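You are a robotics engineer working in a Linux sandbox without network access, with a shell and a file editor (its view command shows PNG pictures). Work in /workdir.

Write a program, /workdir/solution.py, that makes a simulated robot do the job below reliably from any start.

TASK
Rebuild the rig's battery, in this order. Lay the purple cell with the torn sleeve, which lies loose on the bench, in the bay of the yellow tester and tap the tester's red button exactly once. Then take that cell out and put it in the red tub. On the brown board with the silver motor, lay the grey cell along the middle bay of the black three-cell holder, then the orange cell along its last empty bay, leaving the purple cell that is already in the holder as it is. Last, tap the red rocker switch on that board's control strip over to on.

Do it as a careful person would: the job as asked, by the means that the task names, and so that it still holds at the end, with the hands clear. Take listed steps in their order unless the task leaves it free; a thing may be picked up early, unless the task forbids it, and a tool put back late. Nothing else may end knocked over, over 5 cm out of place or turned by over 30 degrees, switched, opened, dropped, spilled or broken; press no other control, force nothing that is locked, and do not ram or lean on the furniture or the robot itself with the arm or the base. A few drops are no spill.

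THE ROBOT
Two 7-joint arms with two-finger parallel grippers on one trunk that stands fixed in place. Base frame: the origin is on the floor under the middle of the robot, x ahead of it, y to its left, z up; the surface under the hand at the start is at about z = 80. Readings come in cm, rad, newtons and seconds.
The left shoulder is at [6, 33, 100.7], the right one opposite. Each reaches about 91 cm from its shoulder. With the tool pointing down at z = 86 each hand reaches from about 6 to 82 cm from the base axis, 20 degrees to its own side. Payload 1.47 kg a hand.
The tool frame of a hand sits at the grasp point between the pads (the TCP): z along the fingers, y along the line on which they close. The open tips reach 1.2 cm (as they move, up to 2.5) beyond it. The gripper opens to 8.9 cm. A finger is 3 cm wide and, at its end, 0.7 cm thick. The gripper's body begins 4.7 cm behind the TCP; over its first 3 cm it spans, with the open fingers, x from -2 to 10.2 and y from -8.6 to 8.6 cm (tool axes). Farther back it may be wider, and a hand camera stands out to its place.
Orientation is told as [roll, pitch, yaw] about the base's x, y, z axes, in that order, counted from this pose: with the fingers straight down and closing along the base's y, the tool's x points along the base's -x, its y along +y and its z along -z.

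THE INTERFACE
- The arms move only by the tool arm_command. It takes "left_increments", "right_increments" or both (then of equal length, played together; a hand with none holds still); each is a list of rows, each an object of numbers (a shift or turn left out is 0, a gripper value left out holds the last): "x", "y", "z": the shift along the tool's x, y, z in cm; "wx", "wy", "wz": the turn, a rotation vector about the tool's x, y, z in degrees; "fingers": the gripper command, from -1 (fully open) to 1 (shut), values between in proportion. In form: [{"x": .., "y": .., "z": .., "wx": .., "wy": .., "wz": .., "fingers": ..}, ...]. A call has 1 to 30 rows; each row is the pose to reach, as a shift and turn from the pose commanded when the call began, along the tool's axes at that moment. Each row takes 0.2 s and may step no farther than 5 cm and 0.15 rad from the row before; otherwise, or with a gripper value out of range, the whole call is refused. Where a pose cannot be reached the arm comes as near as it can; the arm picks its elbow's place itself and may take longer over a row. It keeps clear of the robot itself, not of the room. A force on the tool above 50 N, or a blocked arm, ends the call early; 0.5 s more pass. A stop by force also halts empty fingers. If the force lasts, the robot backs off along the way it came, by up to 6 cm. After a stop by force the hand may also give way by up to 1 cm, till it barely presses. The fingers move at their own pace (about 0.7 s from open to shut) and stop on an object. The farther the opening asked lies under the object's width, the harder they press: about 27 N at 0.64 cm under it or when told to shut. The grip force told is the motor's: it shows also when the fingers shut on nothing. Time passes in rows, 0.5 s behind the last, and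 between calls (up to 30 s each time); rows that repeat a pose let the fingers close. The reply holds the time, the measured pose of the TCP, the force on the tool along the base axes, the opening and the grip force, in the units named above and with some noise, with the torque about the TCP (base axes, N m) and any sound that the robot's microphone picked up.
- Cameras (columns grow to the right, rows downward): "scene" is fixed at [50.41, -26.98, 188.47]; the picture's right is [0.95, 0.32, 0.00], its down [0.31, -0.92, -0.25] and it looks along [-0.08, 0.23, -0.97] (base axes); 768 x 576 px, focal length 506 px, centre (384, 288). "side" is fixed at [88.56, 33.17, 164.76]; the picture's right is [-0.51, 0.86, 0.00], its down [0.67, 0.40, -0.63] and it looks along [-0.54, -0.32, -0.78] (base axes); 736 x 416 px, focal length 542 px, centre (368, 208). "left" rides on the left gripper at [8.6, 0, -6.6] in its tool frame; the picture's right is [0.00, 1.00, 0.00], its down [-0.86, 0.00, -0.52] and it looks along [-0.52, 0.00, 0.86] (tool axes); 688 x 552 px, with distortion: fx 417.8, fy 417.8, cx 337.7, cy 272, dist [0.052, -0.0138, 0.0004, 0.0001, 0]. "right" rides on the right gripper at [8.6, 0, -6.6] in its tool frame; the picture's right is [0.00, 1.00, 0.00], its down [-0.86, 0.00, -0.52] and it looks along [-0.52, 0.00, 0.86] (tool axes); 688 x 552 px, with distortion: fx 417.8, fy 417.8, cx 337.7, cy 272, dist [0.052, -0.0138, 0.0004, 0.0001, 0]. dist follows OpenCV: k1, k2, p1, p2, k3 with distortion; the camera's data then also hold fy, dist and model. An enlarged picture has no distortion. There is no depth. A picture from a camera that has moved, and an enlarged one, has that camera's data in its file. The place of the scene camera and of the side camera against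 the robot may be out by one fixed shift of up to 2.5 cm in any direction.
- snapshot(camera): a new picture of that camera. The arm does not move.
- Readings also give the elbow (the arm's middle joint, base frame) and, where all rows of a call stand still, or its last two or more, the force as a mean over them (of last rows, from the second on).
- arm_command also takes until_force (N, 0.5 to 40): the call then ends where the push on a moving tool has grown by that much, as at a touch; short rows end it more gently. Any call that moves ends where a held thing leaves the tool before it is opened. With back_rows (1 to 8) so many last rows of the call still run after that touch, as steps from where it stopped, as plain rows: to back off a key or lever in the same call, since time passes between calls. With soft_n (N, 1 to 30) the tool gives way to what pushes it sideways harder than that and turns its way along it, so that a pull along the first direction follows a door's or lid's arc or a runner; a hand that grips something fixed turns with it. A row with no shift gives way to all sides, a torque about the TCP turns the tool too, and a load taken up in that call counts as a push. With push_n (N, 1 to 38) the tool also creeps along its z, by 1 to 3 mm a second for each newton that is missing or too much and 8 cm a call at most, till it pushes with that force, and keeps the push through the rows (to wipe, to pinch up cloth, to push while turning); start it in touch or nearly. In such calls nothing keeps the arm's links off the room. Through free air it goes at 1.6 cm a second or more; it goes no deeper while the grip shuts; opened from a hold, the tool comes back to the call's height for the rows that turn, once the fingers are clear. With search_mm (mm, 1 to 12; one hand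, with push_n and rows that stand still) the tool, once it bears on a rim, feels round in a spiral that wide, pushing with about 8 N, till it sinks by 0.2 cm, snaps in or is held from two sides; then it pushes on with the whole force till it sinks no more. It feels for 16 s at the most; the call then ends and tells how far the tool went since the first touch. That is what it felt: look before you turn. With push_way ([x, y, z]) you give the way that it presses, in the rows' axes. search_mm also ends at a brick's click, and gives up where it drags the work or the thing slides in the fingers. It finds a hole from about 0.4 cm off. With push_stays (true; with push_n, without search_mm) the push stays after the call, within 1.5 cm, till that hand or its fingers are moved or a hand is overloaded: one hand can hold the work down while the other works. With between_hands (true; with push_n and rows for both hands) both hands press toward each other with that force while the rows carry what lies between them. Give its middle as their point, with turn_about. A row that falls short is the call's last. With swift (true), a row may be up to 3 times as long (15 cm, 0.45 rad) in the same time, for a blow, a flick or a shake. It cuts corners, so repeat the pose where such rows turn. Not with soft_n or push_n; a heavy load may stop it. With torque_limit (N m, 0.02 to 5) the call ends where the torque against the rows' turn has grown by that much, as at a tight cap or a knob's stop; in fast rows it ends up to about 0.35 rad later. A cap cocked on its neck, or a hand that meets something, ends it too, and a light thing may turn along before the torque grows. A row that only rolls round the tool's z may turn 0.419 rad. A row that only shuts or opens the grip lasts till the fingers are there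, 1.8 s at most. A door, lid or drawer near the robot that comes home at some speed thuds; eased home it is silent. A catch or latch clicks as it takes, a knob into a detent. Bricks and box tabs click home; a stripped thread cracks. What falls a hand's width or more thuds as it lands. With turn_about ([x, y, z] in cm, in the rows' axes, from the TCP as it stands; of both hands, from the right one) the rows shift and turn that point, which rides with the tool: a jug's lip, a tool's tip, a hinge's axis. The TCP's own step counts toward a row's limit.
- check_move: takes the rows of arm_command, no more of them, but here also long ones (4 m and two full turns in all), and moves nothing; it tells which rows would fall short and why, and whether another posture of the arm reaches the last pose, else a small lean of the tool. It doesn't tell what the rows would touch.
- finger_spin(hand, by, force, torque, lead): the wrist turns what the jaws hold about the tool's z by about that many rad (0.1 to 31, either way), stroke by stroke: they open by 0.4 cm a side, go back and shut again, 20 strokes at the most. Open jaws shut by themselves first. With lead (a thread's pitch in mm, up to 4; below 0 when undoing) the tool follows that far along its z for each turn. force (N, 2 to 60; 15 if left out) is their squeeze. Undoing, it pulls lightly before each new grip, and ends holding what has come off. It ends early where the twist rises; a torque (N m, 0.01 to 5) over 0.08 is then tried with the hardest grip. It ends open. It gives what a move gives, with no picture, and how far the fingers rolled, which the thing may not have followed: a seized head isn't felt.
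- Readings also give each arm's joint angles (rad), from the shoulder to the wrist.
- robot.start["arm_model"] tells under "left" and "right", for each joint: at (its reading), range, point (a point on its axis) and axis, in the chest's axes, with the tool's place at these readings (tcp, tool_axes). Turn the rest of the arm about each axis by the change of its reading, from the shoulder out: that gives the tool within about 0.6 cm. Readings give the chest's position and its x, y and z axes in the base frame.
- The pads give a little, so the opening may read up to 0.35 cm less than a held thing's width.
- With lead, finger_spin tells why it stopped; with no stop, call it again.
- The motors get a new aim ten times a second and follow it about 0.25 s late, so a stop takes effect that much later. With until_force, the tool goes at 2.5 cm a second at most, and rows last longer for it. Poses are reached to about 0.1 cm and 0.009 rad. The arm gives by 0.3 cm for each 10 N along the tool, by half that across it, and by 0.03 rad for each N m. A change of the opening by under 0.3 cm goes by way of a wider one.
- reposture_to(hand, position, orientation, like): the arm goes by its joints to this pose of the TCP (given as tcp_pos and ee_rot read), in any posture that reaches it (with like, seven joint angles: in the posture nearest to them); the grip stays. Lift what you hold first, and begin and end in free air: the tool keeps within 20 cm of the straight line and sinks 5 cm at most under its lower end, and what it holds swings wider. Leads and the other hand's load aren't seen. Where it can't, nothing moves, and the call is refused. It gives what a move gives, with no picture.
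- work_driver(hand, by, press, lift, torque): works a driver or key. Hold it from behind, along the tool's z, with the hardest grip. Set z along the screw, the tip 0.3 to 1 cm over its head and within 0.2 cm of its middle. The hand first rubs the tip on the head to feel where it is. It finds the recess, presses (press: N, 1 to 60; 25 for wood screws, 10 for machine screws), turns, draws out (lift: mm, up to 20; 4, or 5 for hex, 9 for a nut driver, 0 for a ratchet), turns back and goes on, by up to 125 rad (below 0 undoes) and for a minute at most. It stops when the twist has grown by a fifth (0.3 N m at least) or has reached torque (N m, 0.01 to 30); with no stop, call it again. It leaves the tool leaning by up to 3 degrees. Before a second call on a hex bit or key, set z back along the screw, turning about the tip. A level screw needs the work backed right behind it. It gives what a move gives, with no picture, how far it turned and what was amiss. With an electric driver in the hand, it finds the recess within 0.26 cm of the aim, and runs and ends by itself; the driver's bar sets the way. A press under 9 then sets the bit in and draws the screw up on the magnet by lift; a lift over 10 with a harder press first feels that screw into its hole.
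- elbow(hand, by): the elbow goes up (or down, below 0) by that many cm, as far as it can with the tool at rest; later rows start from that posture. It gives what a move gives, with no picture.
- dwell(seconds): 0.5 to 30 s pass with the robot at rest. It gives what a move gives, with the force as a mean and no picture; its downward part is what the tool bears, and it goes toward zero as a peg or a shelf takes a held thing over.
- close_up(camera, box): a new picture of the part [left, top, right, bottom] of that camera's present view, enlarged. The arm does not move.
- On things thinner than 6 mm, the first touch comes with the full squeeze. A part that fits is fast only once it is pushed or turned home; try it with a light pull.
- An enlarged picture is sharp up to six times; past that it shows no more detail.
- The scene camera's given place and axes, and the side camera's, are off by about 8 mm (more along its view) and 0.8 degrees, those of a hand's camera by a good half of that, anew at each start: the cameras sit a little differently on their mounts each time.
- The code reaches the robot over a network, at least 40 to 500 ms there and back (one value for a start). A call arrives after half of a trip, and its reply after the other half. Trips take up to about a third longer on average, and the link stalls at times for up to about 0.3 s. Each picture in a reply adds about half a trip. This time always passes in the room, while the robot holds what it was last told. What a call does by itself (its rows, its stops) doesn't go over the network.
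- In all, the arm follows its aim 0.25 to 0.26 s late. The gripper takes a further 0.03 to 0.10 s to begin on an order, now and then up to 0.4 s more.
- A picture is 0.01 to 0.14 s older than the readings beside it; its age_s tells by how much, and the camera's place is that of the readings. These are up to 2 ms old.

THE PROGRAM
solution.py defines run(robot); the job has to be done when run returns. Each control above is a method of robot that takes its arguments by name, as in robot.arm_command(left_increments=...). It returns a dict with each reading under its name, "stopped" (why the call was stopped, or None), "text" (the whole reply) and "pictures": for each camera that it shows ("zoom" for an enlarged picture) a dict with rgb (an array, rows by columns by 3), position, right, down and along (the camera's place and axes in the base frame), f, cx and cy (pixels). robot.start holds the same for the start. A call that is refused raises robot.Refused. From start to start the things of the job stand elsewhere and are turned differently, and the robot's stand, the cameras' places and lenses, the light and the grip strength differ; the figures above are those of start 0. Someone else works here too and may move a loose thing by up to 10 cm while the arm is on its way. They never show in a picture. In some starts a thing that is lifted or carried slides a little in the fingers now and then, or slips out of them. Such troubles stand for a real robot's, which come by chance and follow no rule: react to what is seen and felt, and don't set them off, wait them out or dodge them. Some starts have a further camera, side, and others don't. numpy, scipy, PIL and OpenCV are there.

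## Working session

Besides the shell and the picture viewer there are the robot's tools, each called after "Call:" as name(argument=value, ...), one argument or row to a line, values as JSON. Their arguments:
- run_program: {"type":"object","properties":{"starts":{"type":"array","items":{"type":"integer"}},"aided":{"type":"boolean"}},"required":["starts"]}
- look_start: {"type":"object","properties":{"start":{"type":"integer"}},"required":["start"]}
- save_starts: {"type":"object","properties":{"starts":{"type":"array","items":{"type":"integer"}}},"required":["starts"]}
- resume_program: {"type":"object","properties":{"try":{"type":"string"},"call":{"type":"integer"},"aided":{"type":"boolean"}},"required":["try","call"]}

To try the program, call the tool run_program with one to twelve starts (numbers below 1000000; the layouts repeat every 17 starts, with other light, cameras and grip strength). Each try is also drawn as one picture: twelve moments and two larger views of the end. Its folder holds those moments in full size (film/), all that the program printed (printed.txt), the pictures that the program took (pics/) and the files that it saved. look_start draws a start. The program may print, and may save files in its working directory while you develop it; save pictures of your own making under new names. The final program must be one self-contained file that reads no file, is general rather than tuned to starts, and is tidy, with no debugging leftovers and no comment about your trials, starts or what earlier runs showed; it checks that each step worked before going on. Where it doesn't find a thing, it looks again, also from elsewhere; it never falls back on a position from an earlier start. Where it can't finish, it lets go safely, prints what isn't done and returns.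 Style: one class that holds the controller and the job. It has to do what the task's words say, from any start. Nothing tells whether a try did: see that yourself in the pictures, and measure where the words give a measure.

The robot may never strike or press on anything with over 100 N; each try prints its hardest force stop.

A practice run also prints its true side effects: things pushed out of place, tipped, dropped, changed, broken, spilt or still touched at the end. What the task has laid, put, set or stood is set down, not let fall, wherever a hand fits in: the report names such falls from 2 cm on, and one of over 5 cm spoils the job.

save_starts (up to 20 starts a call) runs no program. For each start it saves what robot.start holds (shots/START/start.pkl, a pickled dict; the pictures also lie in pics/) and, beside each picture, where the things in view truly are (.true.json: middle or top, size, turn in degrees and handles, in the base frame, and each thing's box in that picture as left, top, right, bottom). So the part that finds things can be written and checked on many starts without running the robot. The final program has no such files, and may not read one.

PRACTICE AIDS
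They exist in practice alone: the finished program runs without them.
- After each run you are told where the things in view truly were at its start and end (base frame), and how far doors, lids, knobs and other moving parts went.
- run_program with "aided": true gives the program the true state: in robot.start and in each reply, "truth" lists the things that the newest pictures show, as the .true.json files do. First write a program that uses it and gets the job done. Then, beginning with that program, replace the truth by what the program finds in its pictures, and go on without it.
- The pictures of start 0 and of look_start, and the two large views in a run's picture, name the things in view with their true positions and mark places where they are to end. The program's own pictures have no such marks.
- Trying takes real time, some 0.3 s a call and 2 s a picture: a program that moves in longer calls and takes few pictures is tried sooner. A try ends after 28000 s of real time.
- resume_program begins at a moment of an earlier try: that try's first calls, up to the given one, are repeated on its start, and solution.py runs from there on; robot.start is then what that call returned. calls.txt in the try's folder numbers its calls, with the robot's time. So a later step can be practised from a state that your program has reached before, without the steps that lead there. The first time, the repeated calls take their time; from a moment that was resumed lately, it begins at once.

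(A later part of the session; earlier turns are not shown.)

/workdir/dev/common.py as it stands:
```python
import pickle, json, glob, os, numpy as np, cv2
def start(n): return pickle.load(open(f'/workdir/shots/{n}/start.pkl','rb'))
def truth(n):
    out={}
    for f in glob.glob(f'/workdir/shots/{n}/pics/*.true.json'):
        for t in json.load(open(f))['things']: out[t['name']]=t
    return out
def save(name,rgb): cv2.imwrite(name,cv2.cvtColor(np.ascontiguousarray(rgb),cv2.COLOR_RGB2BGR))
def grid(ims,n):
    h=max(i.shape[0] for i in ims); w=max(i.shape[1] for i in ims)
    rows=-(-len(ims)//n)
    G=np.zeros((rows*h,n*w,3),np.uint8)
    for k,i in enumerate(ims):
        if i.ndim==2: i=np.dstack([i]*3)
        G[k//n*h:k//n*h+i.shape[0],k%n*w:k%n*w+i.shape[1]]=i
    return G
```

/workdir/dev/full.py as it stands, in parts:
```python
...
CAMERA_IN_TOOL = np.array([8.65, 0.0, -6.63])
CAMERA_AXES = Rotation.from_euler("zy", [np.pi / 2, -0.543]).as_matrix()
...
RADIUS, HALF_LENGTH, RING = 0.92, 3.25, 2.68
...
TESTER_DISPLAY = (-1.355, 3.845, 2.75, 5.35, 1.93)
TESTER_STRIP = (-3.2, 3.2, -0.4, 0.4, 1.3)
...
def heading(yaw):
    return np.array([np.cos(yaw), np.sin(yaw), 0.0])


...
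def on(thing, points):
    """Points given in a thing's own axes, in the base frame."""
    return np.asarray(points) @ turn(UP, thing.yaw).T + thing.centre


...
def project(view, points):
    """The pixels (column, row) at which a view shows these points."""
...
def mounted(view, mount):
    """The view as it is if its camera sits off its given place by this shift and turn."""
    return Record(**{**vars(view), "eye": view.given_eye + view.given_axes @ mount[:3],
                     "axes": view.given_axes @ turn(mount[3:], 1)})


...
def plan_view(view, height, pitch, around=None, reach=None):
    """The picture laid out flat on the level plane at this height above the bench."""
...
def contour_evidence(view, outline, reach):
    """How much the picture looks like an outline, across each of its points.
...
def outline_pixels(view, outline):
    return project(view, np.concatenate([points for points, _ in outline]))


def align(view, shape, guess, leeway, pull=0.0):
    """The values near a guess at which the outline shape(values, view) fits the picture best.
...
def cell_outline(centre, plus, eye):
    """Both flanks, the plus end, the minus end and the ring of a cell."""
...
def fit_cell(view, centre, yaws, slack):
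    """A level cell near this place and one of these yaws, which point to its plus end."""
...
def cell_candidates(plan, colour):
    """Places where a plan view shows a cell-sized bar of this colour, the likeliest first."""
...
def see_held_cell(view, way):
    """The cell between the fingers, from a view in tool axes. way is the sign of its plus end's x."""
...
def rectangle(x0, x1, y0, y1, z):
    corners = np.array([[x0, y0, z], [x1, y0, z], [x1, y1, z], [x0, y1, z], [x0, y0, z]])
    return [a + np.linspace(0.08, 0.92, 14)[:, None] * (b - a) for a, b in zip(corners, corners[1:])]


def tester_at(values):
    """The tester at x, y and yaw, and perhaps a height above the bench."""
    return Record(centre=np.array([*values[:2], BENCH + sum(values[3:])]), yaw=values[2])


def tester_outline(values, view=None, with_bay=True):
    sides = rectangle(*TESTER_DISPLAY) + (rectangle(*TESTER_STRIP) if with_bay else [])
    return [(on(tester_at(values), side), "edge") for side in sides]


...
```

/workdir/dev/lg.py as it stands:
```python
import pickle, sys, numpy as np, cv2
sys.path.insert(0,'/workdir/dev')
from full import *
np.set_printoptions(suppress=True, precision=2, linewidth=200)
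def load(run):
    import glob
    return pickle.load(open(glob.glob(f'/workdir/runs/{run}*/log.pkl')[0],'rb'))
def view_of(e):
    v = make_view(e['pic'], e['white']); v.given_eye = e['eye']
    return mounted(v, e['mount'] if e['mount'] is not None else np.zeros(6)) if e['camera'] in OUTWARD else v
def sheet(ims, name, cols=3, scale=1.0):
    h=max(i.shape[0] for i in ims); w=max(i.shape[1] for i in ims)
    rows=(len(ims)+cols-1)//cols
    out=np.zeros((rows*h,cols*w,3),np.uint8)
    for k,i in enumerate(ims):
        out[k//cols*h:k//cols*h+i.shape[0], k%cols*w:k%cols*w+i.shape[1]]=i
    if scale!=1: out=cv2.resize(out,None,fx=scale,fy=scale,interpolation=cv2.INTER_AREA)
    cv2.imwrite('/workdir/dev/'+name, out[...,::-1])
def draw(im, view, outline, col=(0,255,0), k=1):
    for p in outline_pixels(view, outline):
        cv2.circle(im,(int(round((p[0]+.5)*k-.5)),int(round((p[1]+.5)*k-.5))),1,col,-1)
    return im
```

View /workdir/dev/v.png

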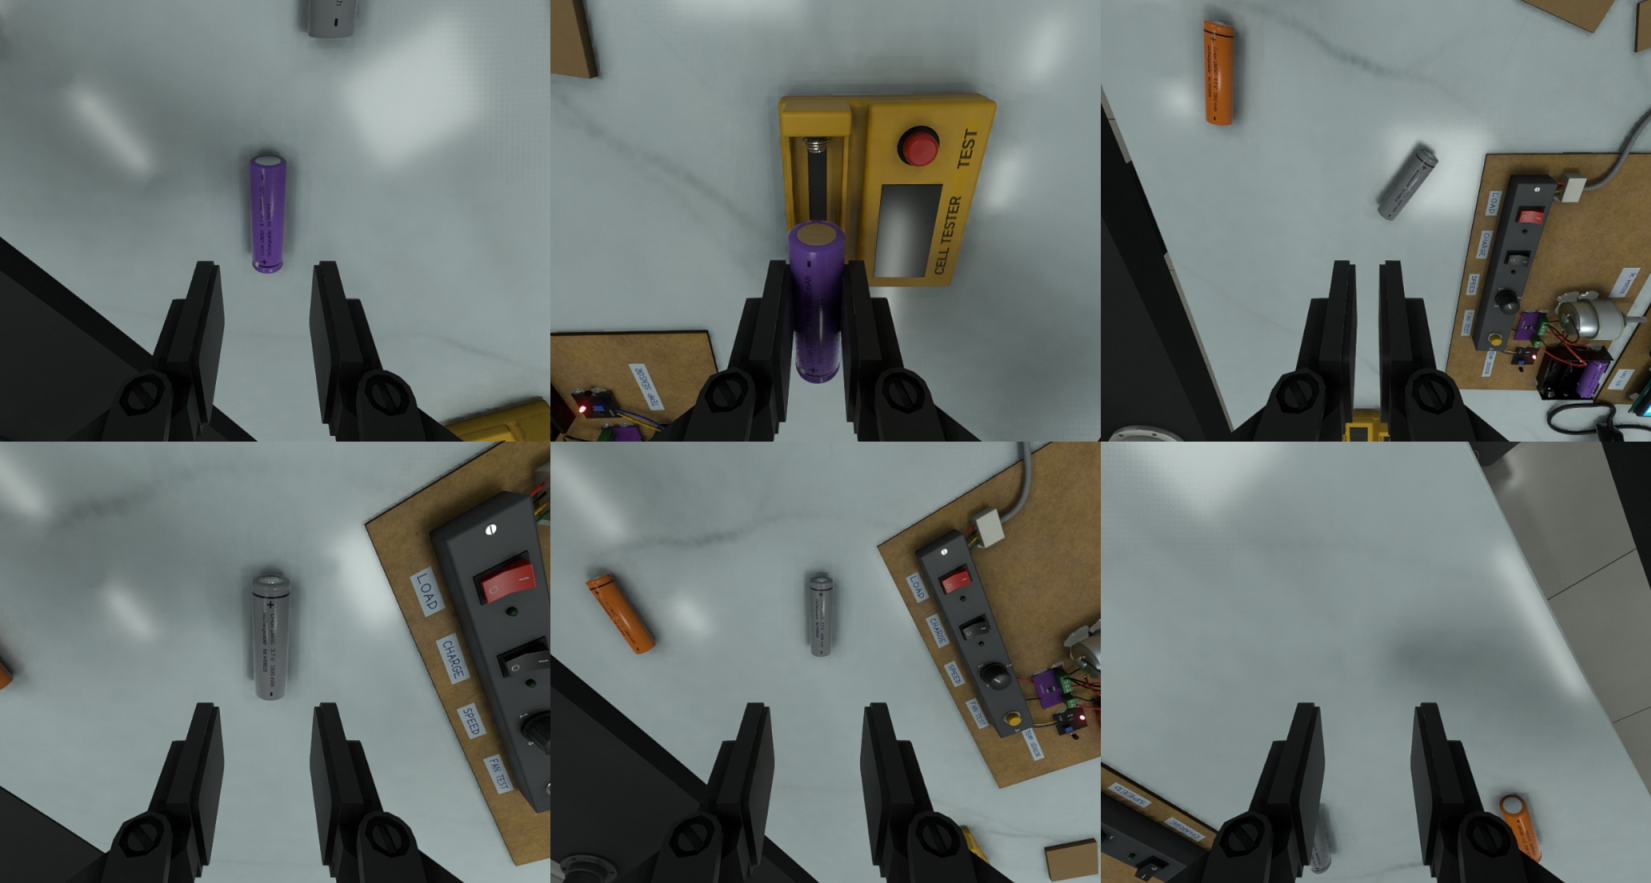

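```bash
cd /workdir/dev; sed -n 95,125p ../runs/015_start0/calls.txt | cut -c1-200; python3 - <<'E'
from lg import *
L=load('015')
ims=[]
for i in (14,25,26,27,30,33):
    e=L[i]; v=view_of(e)
    nm='grey lithium cell' if i>20 else 'lithium cell with the torn sleeve'
    t=e['truth'].get(nm)
    if not t: continue
    c=np.array(t['middle']); c[2]=80.92; yaw=np.radians(59 if i>20 else -123)
    f=fit_cell(v,c,(yaw,yaw+np.pi),0.8)
    print(i,c,f.centre,np.degrees(f.yaw),f.parts,f.sound)
    plan=plan_view(v,RADIUS,0.16,c,14.)
    print([ (b.centre,b.fill) for b in cell_candidates(plan,'grey')])
    p=project(v,c).astype(int); k=3
    im=cv2.resize(np.clip(v.rgb*200,0,255).astype(np.uint8),None,fx=k,fy=k,interpolation=cv2.INTER_CUBIC)
    draw(im,v,cell_outline(f.centre,heading(f.yaw),v.eye),k=k)
    x0=max(0,p[0]*k-200); y0=max(0,p[1]*k-300)
    ims.append(im[y0:y0+600,x0:x0+400])
sheet(ims,'v.png',4)
print(L[14]['truth']['lithium cell with the torn sleeve'])
E
```

```text
95 193.0 s arm_command
96 196.2 s arm_command
97 198.3 s arm_command
98 199.7 s arm_command
99 204.1 s arm_command
100 204.2 s snapshot
101 205.2 s arm_command
102 207.1 s arm_command
103 209.3 s arm_command
104 210.9 s arm_command
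105 212.2 s arm_command
106 213.8 s arm_command
107 213.9 s snapshot
108 223.3 s arm_command
109 223.4 s snapshot
110 234.0 s arm_command
111 236.8 s arm_command
112 236.8 s snapshot
113 239.7 s arm_command
114 239.7 s snapshot
115 242.0 s arm_command
116 242.1 s snapshot
117 247.8 s arm_command
118 249.8 s arm_command
119 249.8 s snapshot
120 252.2 s arm_command
121 252.3 s snapshot
122 258.1 s arm_command
123 260.1 s arm_command
124 260.1 s snapshot
125 262.5 s arm_commandTraceback (most recent call last):
  File "<stdin>", line 9, in <module>
KeyError: 'middle'
```

View /workdir/dev/v.png

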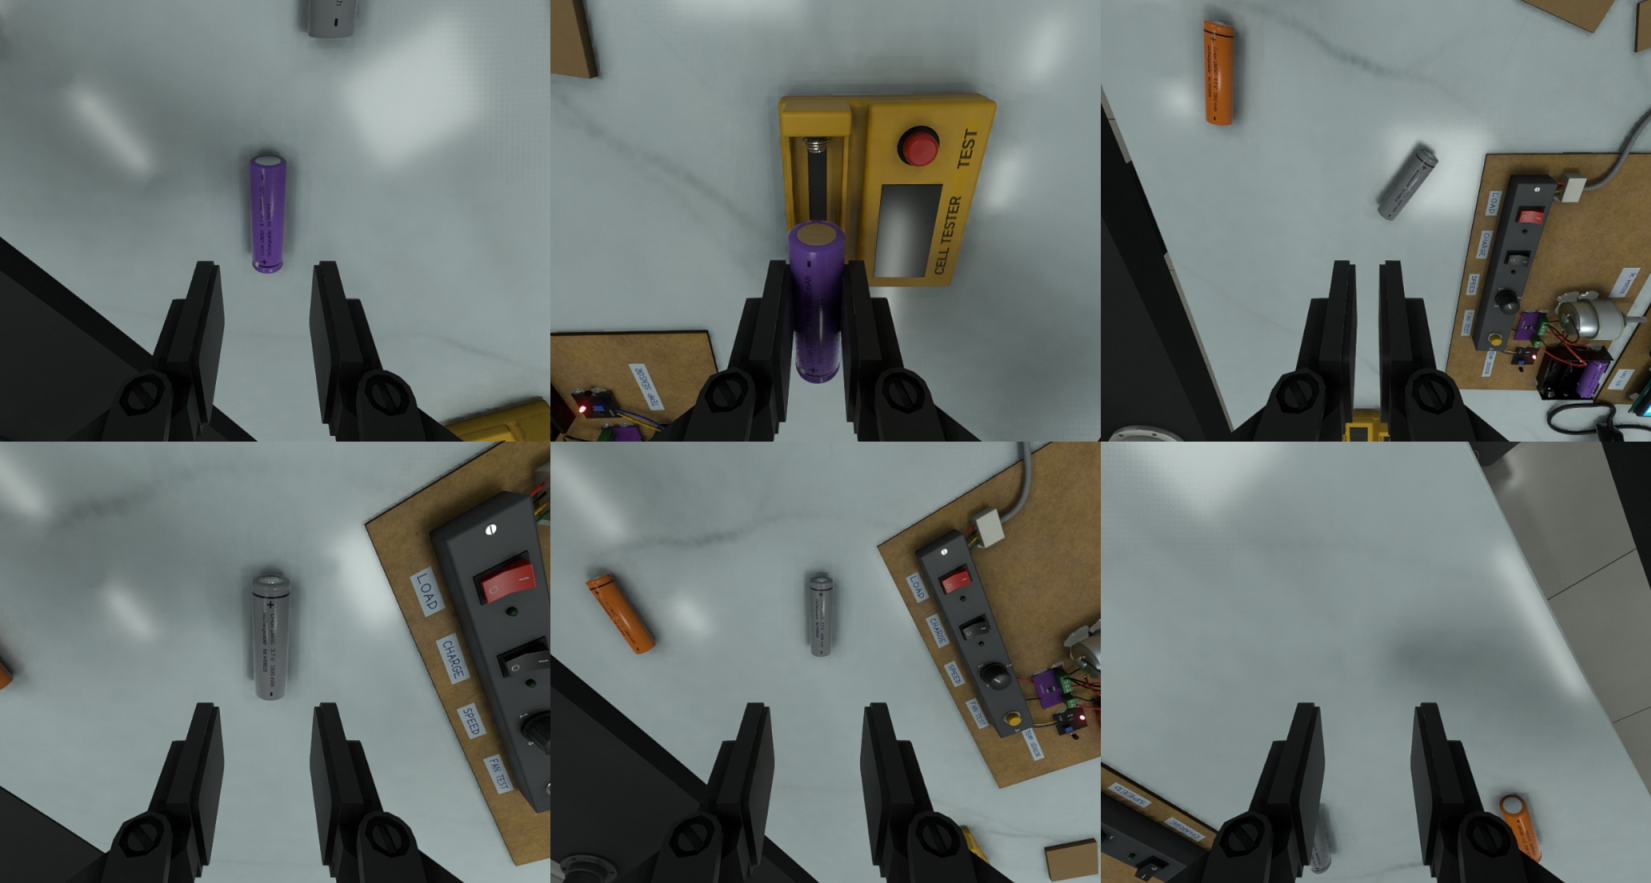

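```bash
cd /workdir/dev; python3 - <<'E'
from lg import *
L=load('015')
print(L[14]['truth']['lithium cell with the torn sleeve'])
print(L[15]['truth'])
E
```

```text
{'name': 'lithium cell with the torn sleeve', 'centre': [40.2, 13.4, 80.9], 'size': [6.5, 1.8, 1.8], 'yaw': -123.0, 'tilt': 0, 'foot_top_z': [80.0, 81.8]}
{'lithium cell with the torn sleeve': {'name': 'lithium cell with the torn sleeve', 'centre': [48.0, -15.1, 85.6], 'size': [6.5, 1.8, 1.8], 'yaw': 90.0, 'tilt': 1, 'foot_top_z': [84.7, 86.6]}, 'tester bay': {'name': 'tester bay', 'top': [48.0, -16.8, 81.3], 'size': [6.9, 2.0], 'yaw': -90.0}, 'test button': {'name': 'test button', 'centre': [44.1, -19.9, 82.3], 'handles': [[44.1, -19.9, 82.6]], 'moves': 'slides', 'axis': [0.0, 0.0, -1.0], 'now': -0.0, 'shut_open': [0.0, 0.2]}, 'spent cell tub': {'name': 'spent cell tub', 'centre': [35.8, -45.1, 82.0], 'size': [11.0, 9.0, 4.0], 'yaw': -19.0, 'tilt': 0, 'foot_top_z': [80.0, 84.0]}, 'grey lithium cell': {'name': 'grey lithium cell', 'centre': [48.6, 22.0, 80.9], 'size': [6.5, 1.8, 1.8], 'yaw': 59.0, 'tilt': 0, 'foot_top_z': [80.0, 81.8]}, 'centre holder bay': {'name': 'centre holder bay', 'top': [69.6, -2.8, 80.4], 'size': [6.9, 2.0], 'yaw': -88.0}, 'orange lithium cell': {'name': 'orange lithium cell', 'centre': [35.0, 30.4, 80.9], 'size': [6.5, 1.8, 1.8], 'yaw': 76.0, 'tilt': 0, 'foot_top_z': [80.0, 81.8]}, 'front holder bay': {'name': 'front holder bay', 'top': [67.6, -2.4, 80.4], 'size': [6.9, 2.0], 'yaw': -88.0}, 'load switch': {'name': 'load switch', 'centre': [58.8, 20.0, 82.4], 'handles': [[58.7, 20.0, 82.6]], 'moves': 'turns', 'axis': [0.0, 1.0, 0.0], 'pivot': [58.8, 20.0, 82.2], 'now': -12.0, 'shut_open': [-12.0, 12.0]}, 'tester bay spring': {'name': 'tester bay spring', 'centre': [48.0, -20.2, 82.2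], 'moves': 'slides', 'axis': [0.0, -1.0, 0.0], 'now': -0.16, 'shut_open': [-0.2, 0.1]}, 'cell tester': {'name': 'cell tester', 'centre': [45.4, -17.0, 81.5], 'size': [9.0, 8.1, 3.0], 'yaw': -90.0, 'tilt': 0, 'foot_top_z': [80.0, 83.0]}, 'fibreboard mounting pad': {'name': 'fibreboard mounting pad', 'centre': [59.0, -26.5, 80.3], 'size': [8.0, 6.0, 0.6], 'yaw': -98.0, 'tilt': 0, 'foot_top_z': [80.0, 80.6]}, 'fan test button': {'name': 'fan test button', 'centre': [58.8, 4.8, 82.5], 'handles': [[58.8, 4.8, 82.8]], 'moves': 'slides', 'axis': [0.0, 0.0, -1.0], 'now': -0.0, 'shut_open': [0.0, 0.2]}, 'red motor wire': {'name': 'red motor wire', 'centre': [65.7, 4.3, 83.8], 'corners': [[64.9, 7.0, 83.0], [64.7, 6.9, 83.4], [64.2, 2.7, 81.6], [66.7, 2.6, 83.5]], 'top_z': 85.3}, 'black current sensor link wire': {'name': 'black current sensor link wire', 'centre': [66.2, 4.0, 81.0], 'corners': [[66.8, 2.5, 81.0], [66.8, 5.5, 80.8], [64.5, 5.7, 80.9], [64.8, 2.9, 81.3]], 'top_z': 81.4}, 'purple lithium cell': {'name': 'purple lithium cell', 'centre': [71.5, -2.2, 81.4], 'size': [6.5, 1.8, 1.8], 'yaw': 92.0, 'tilt': 0, 'foot_top_z': [80.4, 82.3]}}
```

```bash
cd /workdir/dev; python3 - <<'E'
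from lg import *
L=load('015')
ims=[]
for i in (14,25,26,27,30,33):
    e=L[i]; v=view_of(e)
    nm='grey lithium cell' if i>20 else 'lithium cell with the torn sleeve'
    t=e['truth'].get(nm)
    if not t: continue
    c=np.array(t['centre']); c[2]=80.92; yaw=np.radians(59 if i>20 else -123)
    f=fit_cell(v,c,(yaw,yaw+np.pi),0.8)
    print(i,c,f.centre,np.degrees(f.yaw),f.parts,f.sound)
    plan=plan_view(v,RADIUS,0.16,c,14.)
    print([ (b.centre,b.fill) for b in cell_candidates(plan,'grey')])
    p=project(v,c).astype(int); k=3
    im=cv2.resize(np.clip(v.rgb*200,0,255).astype(np.uint8),None,fx=k,fy=k,interpolation=cv2.INTER_CUBIC)
    draw(im,v,cell_outline(f.centre,heading(f.yaw),v.eye),k=k)
    x0=max(0,p[0]*k-200); y0=max(0,p[1]*k-300)
    ims.append(im[y0:y0+600,x0:x0+400])
for i in (15,17):
    e=L[i]; v=view_of(e); k=2
    vt=mounted(Record(**{**vars(v),'given_eye':CAMERA_IN_TOOL,'given_axes':CAMERA_AXES}),e['mount'])
    g=see_held_cell(vt,e['held'][1]); t=e['truth']['lithium cell with the torn sleeve']
    print(g, (np.array(t['centre'])-e['pose'][0])@e['pose'][1], t['tilt'], t['foot_top_z'], e['pose'][0])
    im=cv2.resize(np.clip(v.rgb*300,0,255).astype(np.uint8),None,fx=k,fy=k,interpolation=cv2.INTER_CUBIC)
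    draw(im,vt,cell_outline(g.centre,g.plus,vt.eye),k=k)
    ims.append(im[450:1050,470:870])
sheet(ims,'v.png',4)
E
```

```text
14 [40.2  13.4  80.92] [40.21 13.37 80.92] -123.26192356348838 [0.4  0.47 0.71 0.36 0.58] True
[(array([34.36, 24.2 , 80.92]), 0.7941685318946838), (array([39.64, 18.28, 80.92]), 0.7925608158111572), (array([35.96, 27.24, 80.92]), 0.659160852432251), (array([33.88, 21.16, 80.92]), 0.6569963097572327), (array([37.4 ,  1.64, 80.92]), 0.6378462910652161)]
25 [48.6  22.   80.92] [48.69 22.14 80.92] 58.34519109127905 [0.72 0.16 0.45 0.5  0.82] True
[(array([48.52, 22.4 , 80.92]), 0.9765695929527283), (array([36.36, 30.88, 80.92]), 0.6298307776451111), (array([59.56, 12.  , 80.92]), 0.6033865213394165), (array([58.6 , 20.8 , 80.92]), 0.48903000354766846), (array([58.44, 16.48, 80.92]), 0.45296618342399597)]
26 [48.6  22.   80.92] [48.66 22.14 80.92] 58.01778663691859 [0.41 0.36 0.41 0.13 0.86] False
[(array([44.36, 30.72, 80.92]), 0.8268181681632996), (array([48.84, 22.08, 80.92]), 0.7643341422080994), (array([45.64,  9.92, 80.92]), 0.6556271910667419), (array([39.08, 14.24, 80.92]), 0.6292093992233276), (array([58.92, 10.72, 80.92]), 0.6263991594314575)]
27 [48.6  22.   80.92] [48.71 22.11 80.92] 59.654808908720945 [0.18 0.37 0.47 0.39 0.83] False
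[(array([48.84, 22.24, 80.92]), 0.761064887046814), (array([36.52, 30.56, 80.92]), 0.7190170884132385), (array([35.88, 12.16, 80.92]), 0.7004109025001526), (array([59.24, 21.28, 80.92]), 0.5704839825630188), (array([59.08, 12.  , 80.92]), 0.5606982111930847)]
30 [48.6  22.   80.92] [48.66 22.14 80.92] 58.3451910912791 [0.36 0.33 0.45 0.12 0.85] False
[(array([44.52, 30.56, 80.92]), 0.796180248260498), (array([48.84, 22.24, 80.92]), 0.7593482136726379), (array([44.2 , 10.24, 80.92]), 0.6642110347747803), (array([36.84, 14.4 , 80.92]), 0.6456490755081177), (array([58.44, 10.72, 80.92]), 0.6280540823936462)]
33 [48.6  22.   80.92] [48.34 21.11 80.92] -130.82213363081408 [0.   0.   0.05 0.   0.06] False
[]
namespace(centre=array([-0.39,  0.  ,  1.95]), plus=array([-1.  ,  0.  , -0.05]), pitch=np.float64(-0.04571428571428573), score=np.float64(0.5553153936751187), parts=array([0.45, 0.49, 0.76, 0.67, 0.4 ])) [-0.62  0.    2.33] 1 [84.7, 86.6] [ 47.99 -15.73  87.93]
namespace(centre=array([-0.57,  0.  ,  2.  ]), plus=array([-1.  ,  0.  , -0.07]), pitch=np.float64(-0.06857142857142857), score=np.float64(0.5573086332529783), parts=array([0.53, 0.49, 0.7 , 0.71, 0.36])) [-0.77  0.02  2.27] 14 [84.6, 86.8] [ 48.13 -15.87  87.97]
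```

View /workdir/dev/v.png

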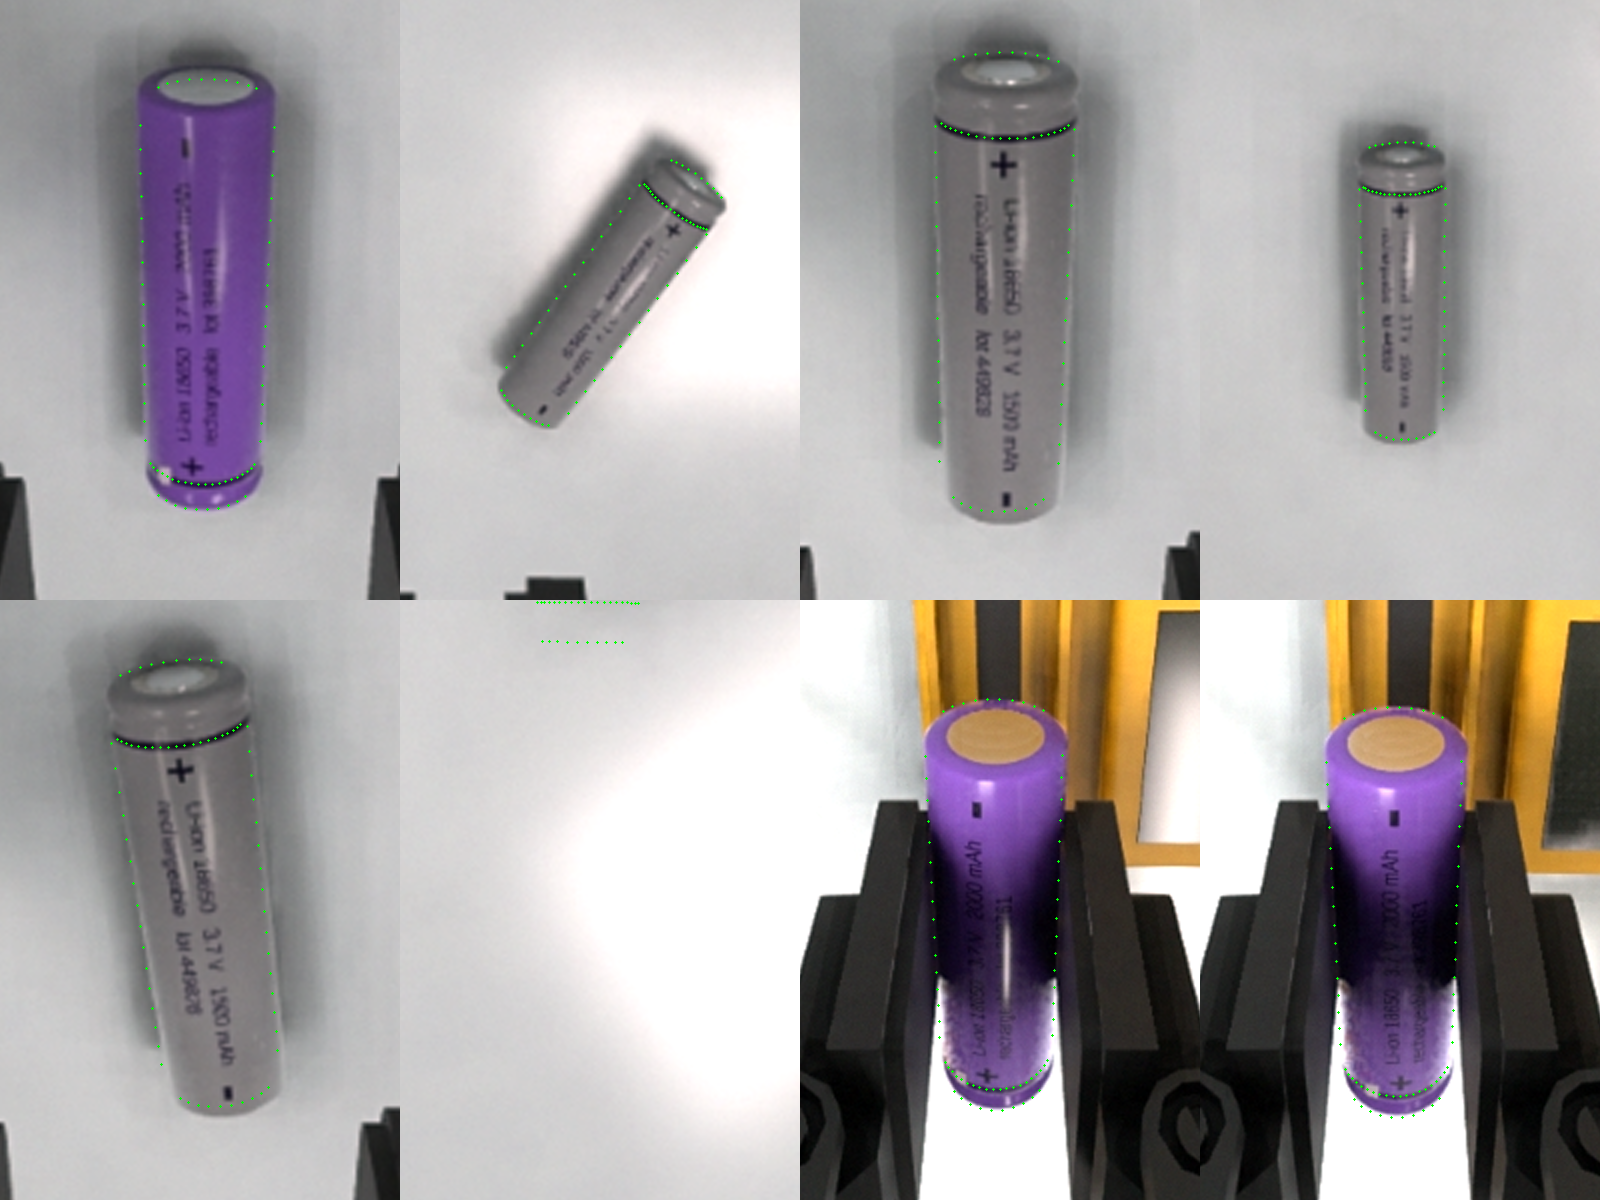

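```bash
cd /workdir/dev; cat > u1.py <<'E'
from lg import *
import full
L=load(sys.argv[1])
idx=[int(a) for a in sys.argv[2].split(',')]
views=[view_of(L[i]) for i in idx]; cams=[L[i]['camera'] for i in idx]
marks=[]
for v,i in zip(views,idx):
    c,y=L[i]['known']['tester']
    values,_=align(v,tester_outline,[*c[:2],y,0.0],[0.5,0.5,0.05,1.0])
    pixels,normals,ev,off=contour_evidence(v,tester_outline(values),5)
    w=np.maximum(ev-0.8*ev.max(1,keepdims=True),0)+1e-9
    found=pixels+normals*(w@off/w.sum(1))[:,None]
    marks.append((found,normals,ev.max(1)>0.5)); print(i,values,np.mean(ev.max(1)>0.5))
D0=np.array(TESTER_DISPLAY);S0=np.array(TESTER_STRIP)
def outline(p):
    D=D0+p[15:20]; S=S0+np.array([-p[20],p[20],-p[21],p[21],p[22]])
    return [(on(tester_at(p[12:15]),s),'edge') for s in rectangle(*D)+rectangle(*S)]
def miss(p):
    o=outline(p); r=[]
    for v,c,(f,n,cl) in zip(views,cams,marks):
        m=mounted(v,p[:6] if c=='left' else p[6:12]); m.focal=v.focal*(1+p[23])
        r.append(((outline_pixels(m,o)-f)*n).sum(1)[cl])
    return r
for free in ('none','dims','dims+f'):
    def cost(p,t):
        m=np.concatenate(miss(p))/t
        return np.r_[np.sign(m)*np.sqrt(np.log1p(m*m))*t,p[:3]/1,p[3:6]/0.02,p[6:9]/1,p[9:12]/0.02,p[15:23]/(1e-4 if free=='none' else 1),p[23]/(1 if free=='dims+f' else 1e-5)]
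    p=np.zeros(24); p[12:15]=[*c[:2],y]
    for t in (8,2,.6): p=least_squares(cost,p,x_scale='jac',args=(t,)).x
    np.set_printoptions(precision=3)
    print(free,'L',p[:3],np.degrees(p[3:6]),'R',p[6:9],np.degrees(p[9:12]),p[12:15],'\n   D',D0+p[15:20],'S',p[20:23],'f',p[23],[round(float(np.median(np.abs(r))),2) for r in miss(p)])
ims=[]
for v,cn in zip(views,cams):
    m=mounted(v,p[:6] if cn=='left' else p[6:12]); m.focal=v.focal*(1+p[23]);k=3
    im=cv2.resize(np.clip(v.rgb*200,0,255).astype(np.uint8),None,fx=k,fy=k,interpolation=cv2.INTER_CUBIC)
    draw(im,m,outline(p),k=k); q=project(m,on(tester_at(p[12:15]),[0,2,2])).astype(int)*k
    ims.append(im[max(0,q[1]-300):q[1]+300,max(0,q[0]-300):q[0]+300])
sheet(ims,'v.png',4,0.75)
E
python3 u1.py 015 4,5,6,7,8,9,10,11,12,15,17
```

```text
Traceback (most recent call last):
  File "/workdir/dev/u1.py", line 8, in <module>
    c,y=L[i]['known']['tester']
        ~~~~~~~~~~~~~^^^^^^^^^^
KeyError: 'tester'
```

View /workdir/dev/v.png

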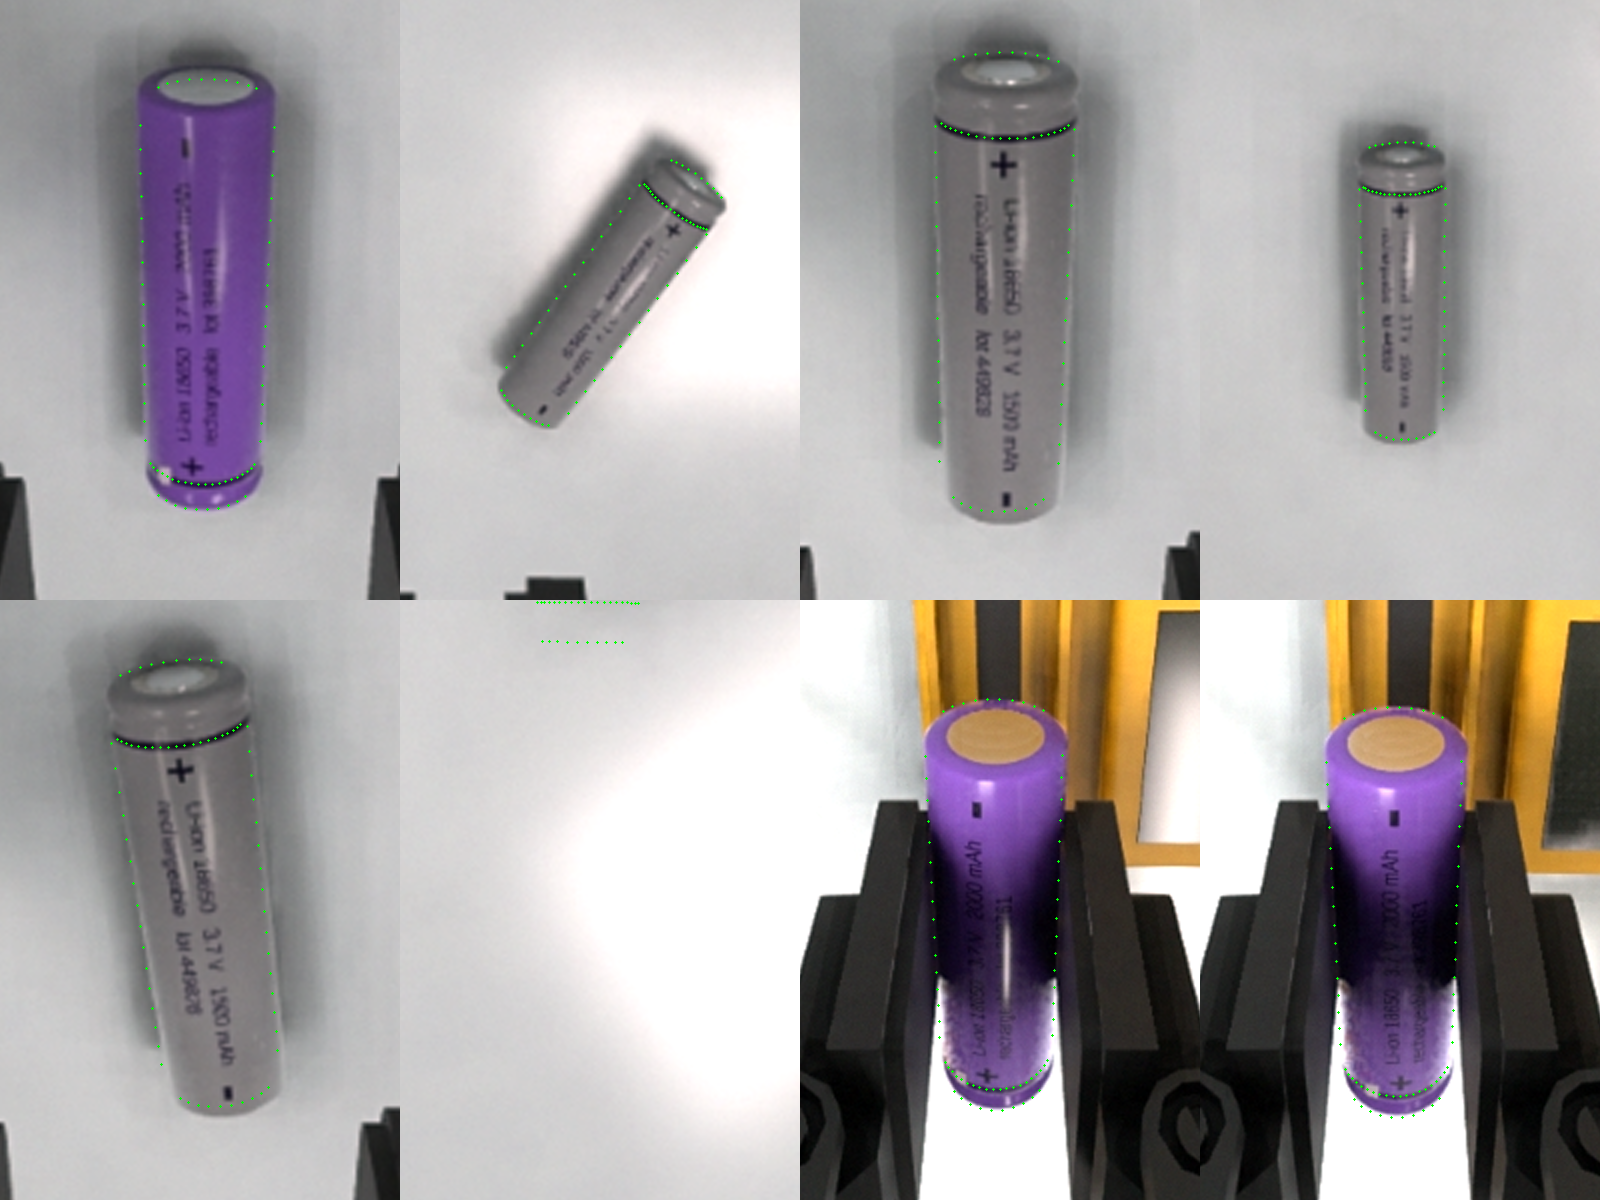

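```bash
cd /workdir/dev; python3 u1.py 015 5,6,7,8,9,10,11,12,15,17
```

```text
5 [ 47.72 -17.02   1.57  -0.62] 1.0
6 [ 48.14 -16.78   1.58  -0.88] 1.0
7 [ 48.   -16.73   1.56  -0.44] 1.0
8 [ 48.35 -16.8    1.57  -0.5 ] 1.0
9 [ 48.21 -17.28   1.56  -0.44] 1.0
10 [ 48.52 -16.83   1.57  -0.38] 1.0
11 [ 48.25 -16.94   1.57  -0.56] 1.0
12 [ 48.03 -16.77   1.57  -0.56] 1.0
15 [ 47.99 -17.14   1.56   0.12] 0.7857142857142857
17 [ 47.97 -17.13   1.57   0.14] 0.8303571428571429
none L [-0.185  0.157 -0.426] [ 0.353  0.859 -0.943] R [-0.083  0.52  -0.334] [ 0.094  0.21  -0.88 ] [ 48.073 -16.961   1.584] 
   D [-1.355  3.845  2.75   5.35   1.93 ] S [ 0.  0. -0.] f -6.52584469108542e-08 [0.57, 0.72, 0.79, 0.51, 0.16, 0.34, 0.24, 0.17, 0.3, 0.47]
dims L [0.151 0.111 0.346] [ 0.32  -0.121 -0.15 ] R [-0.065  0.514  0.667] [ 0.162  0.092 -0.168] [ 47.993 -16.973   1.573] 
   D [-1.271  3.653  2.632  5.082  1.924] S [-0.146 -0.016  0.01 ] f 1.1988712248558926e-08 [0.1, 0.13, 0.2, 0.25, 0.22, 0.2, 0.14, 0.11, 0.27, 0.18]
dims+f L [0.191 0.112 0.252] [ 0.324 -0.242 -0.084] R [-0.063  0.52   0.565] [ 0.18   0.079 -0.067] [ 47.982 -16.977   1.571] 
   D [-1.263  3.631  2.616  5.051  1.923] S [-0.164 -0.018  0.012] f 0.011547177168589792 [0.1, 0.14, 0.16, 0.21, 0.21, 0.19, 0.15, 0.14, 0.29, 0.16]
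```

```bash
cd /workdir/dev; python3 -c "
import numpy as np
for f in ('m8','m8cam','m8r','m8tcp'): print(f,np.load(f+'.npy'))"; head -50 sfm.py; ls ../runs; python3 u1.py 015 5,6,7,8,9,10,11,12 | tail -6
```

```text
m8 [[-3.26026472e-01 -6.27737648e-02  3.67166234e-01 -3.21157369e-03
   5.29009898e-03 -5.38547574e-04]
 [-4.04115659e-01  2.74539088e-01 -1.42397905e+00 -3.65931213e-03
  -1.08861754e-03  2.44848259e-03]]
m8cam [-2.42957019e-01 -1.33195341e-01 -5.13967803e-01 -6.24305662e-03
  1.08254900e-04 -2.72385302e-03]
m8r [-0.16512285 -0.11986284 -0.20563905 -0.00565441 -0.00344372 -0.00294006]
m8tcp [-0.33299778 -0.20119328  0.88513267 -0.01033942  0.00608786 -0.00529766]
from common import *
from scipy.spatial.transform import Rotation as Rot
from scipy.optimize import least_squares
import itertools,time
def axes(pic):
    U,_,V=np.linalg.svd(np.c_[pic['right'],pic['down'],pic['along']]); return U@V
def pose(pic,m):
    A=axes(pic); return pic['position']+A@m[:3], A@Rot.from_rotvec(m[3:6]).as_matrix()
def K(pic): return np.array([[pic['f'],0,pic['cx']],[0,pic.get('fy',pic['f']),pic['cy']],[0,0,1]])
OFF=0.0
def norm(pic,uv):
    n=cv2.undistortPoints((np.array(uv,float)+OFF).reshape(-1,1,2),K(pic),np.array(pic.get('dist',np.zeros(5)))).reshape(-1,2)
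    return np.c_[n,np.ones(len(n))]
def project(pic,m,P):
    c,A=pose(pic,m); Q=(np.atleast_2d(P)-c)@A
    return cv2.projectPoints(Q.reshape(-1,1,3),np.zeros(3),np.zeros(3),K(pic),np.array(pic.get('dist',np.zeros(5))))[0].reshape(-1,2)-OFF
def feats(pic):
    g=cv2.cvtColor(pic['rgb'],cv2.COLOR_RGB2GRAY)
    k,d=cv2.SIFT_create(contrastThreshold=0.015,enable_precise_upscale=True).detectAndCompute(g,None)
    return norm(pic,[p.pt for p in k]),d
def epi(pa,pb,a,b,m):
    ca,A=pose(pa,m); cb,B=pose(pb,m); t=cb-ca; t/=np.linalg.norm(t)
    ra=a@A.T; rb=b@B.T
    la=np.cross(t,rb)@A; lb=np.cross(t,ra)@B
    return 418*np.sum(la*a,1)/np.sqrt((la[:,:2]**2).sum(1)+(lb[:,:2]**2).sum(1))
def tri(pa,pb,a,b,m):
    ca,A=pose(pa,m); cb,B=pose(pb,m); ra=a@A.T; rb=b@B.T; n=np.cross(ra,rb)
    s=np.sum(np.cross(cb-ca,rb)*n,1)/np.sum(n*n,1)
    return ca+ra*s[:,None]
def matches(pics):
    F=[feats(p) for p in pics]; M={}
    for i,j in itertools.combinations(range(len(pics)),2):
        mm=[a for a,b in cv2.BFMatcher().knnMatch(F[i][1],F[j][1],k=2) if a.distance<0.8*b.distance]
        if not mm: continue
        a=F[i][0][[x.queryIdx for x in mm]]; b=F[j][0][[x.trainIdx for x in mm]]
        z=tri(pics[i],pics[j],a,b,np.zeros(6))[:,2]
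        ok=(np.abs(epi(pics[i],pics[j],a,b,np.zeros(6)))<40)&(z>76)&(z<88)
        if ok.sum()>=5: M[i,j]=(a[ok],b[ok])
    return M
def calib(pics,M,sel=None):
    M={k:v for k,v in M.items() if sel is None or (k[0] in sel and k[1] in sel)}
    res=lambda m:np.concatenate([epi(pics[i],pics[j],a,b,m) for (i,j),(a,b) in M.items()]+[m/np.array([.5]*3+[.008]*3)*.3])
    m=np.zeros(6)
    for s in (8,2,.5): 
        r=least_squares(res,m,loss='cauchy',f_scale=s,x_scale=[1]*3+[.03]*3); m=r.x
    e=np.abs(r.fun); sd=np.sqrt(np.diag(np.linalg.inv(r.jac.T@r.jac)))*.4
    print(sel,np.round(m[:3],3),np.round(np.degrees(m[3:]),3),'n',(e<1).sum(),len(e),'med',np.round(np.median(e[e<2]),2),'sd',np.round(sd[:3],3),np.round(np.degrees(sd[3:]),3))
    return m
if __name__=='__main__':
    L={l['tag']:l for l in pickle.load(open('../runs/005_start8/log.pkl','rb'))}
002_start0
003_start0
004_start0
005_start8
006_start0
007_start0
008_start0
009_start0
010_start0
011_start0
012_start0
014_start0
015_start0
none L [ 0.306  0.103 -0.632] [ 0.213 -0.477 -0.28 ] R [ 0.032  0.498 -0.333] [ 0.042 -0.128 -0.366] [ 48.079 -16.973   1.574] 
   D [-1.355  3.845  2.75   5.35   1.93 ] S [ 0.  0. -0.] f -4.440445347171458e-09 [0.23, 0.45, 0.36, 0.46, 0.15, 0.26, 0.32, 0.15]
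dims L [0.155 0.044 0.511] [ 0.141 -0.146 -0.104] R [-0.053  0.509  0.814] [ 0.163  0.052 -0.152] [ 47.982 -16.971   1.572] 
   D [-1.266  3.621  2.611  5.048  1.922] S [-0.172 -0.02   0.016] f 3.4693827466553596e-09 [0.1, 0.13, 0.17, 0.26, 0.18, 0.18, 0.13, 0.08]
dims+f L [0.159 0.042 0.323] [ 0.134 -0.157 -0.102] R [-0.054  0.512  0.629] [ 0.17   0.054 -0.147] [ 47.978 -16.972   1.572] 
   D [-1.264  3.616  2.607  5.04   1.919] S [-0.177 -0.02   0.014] f 0.011435992317204158 [0.09, 0.12, 0.17, 0.23, 0.17, 0.19, 0.12, 0.11]
```

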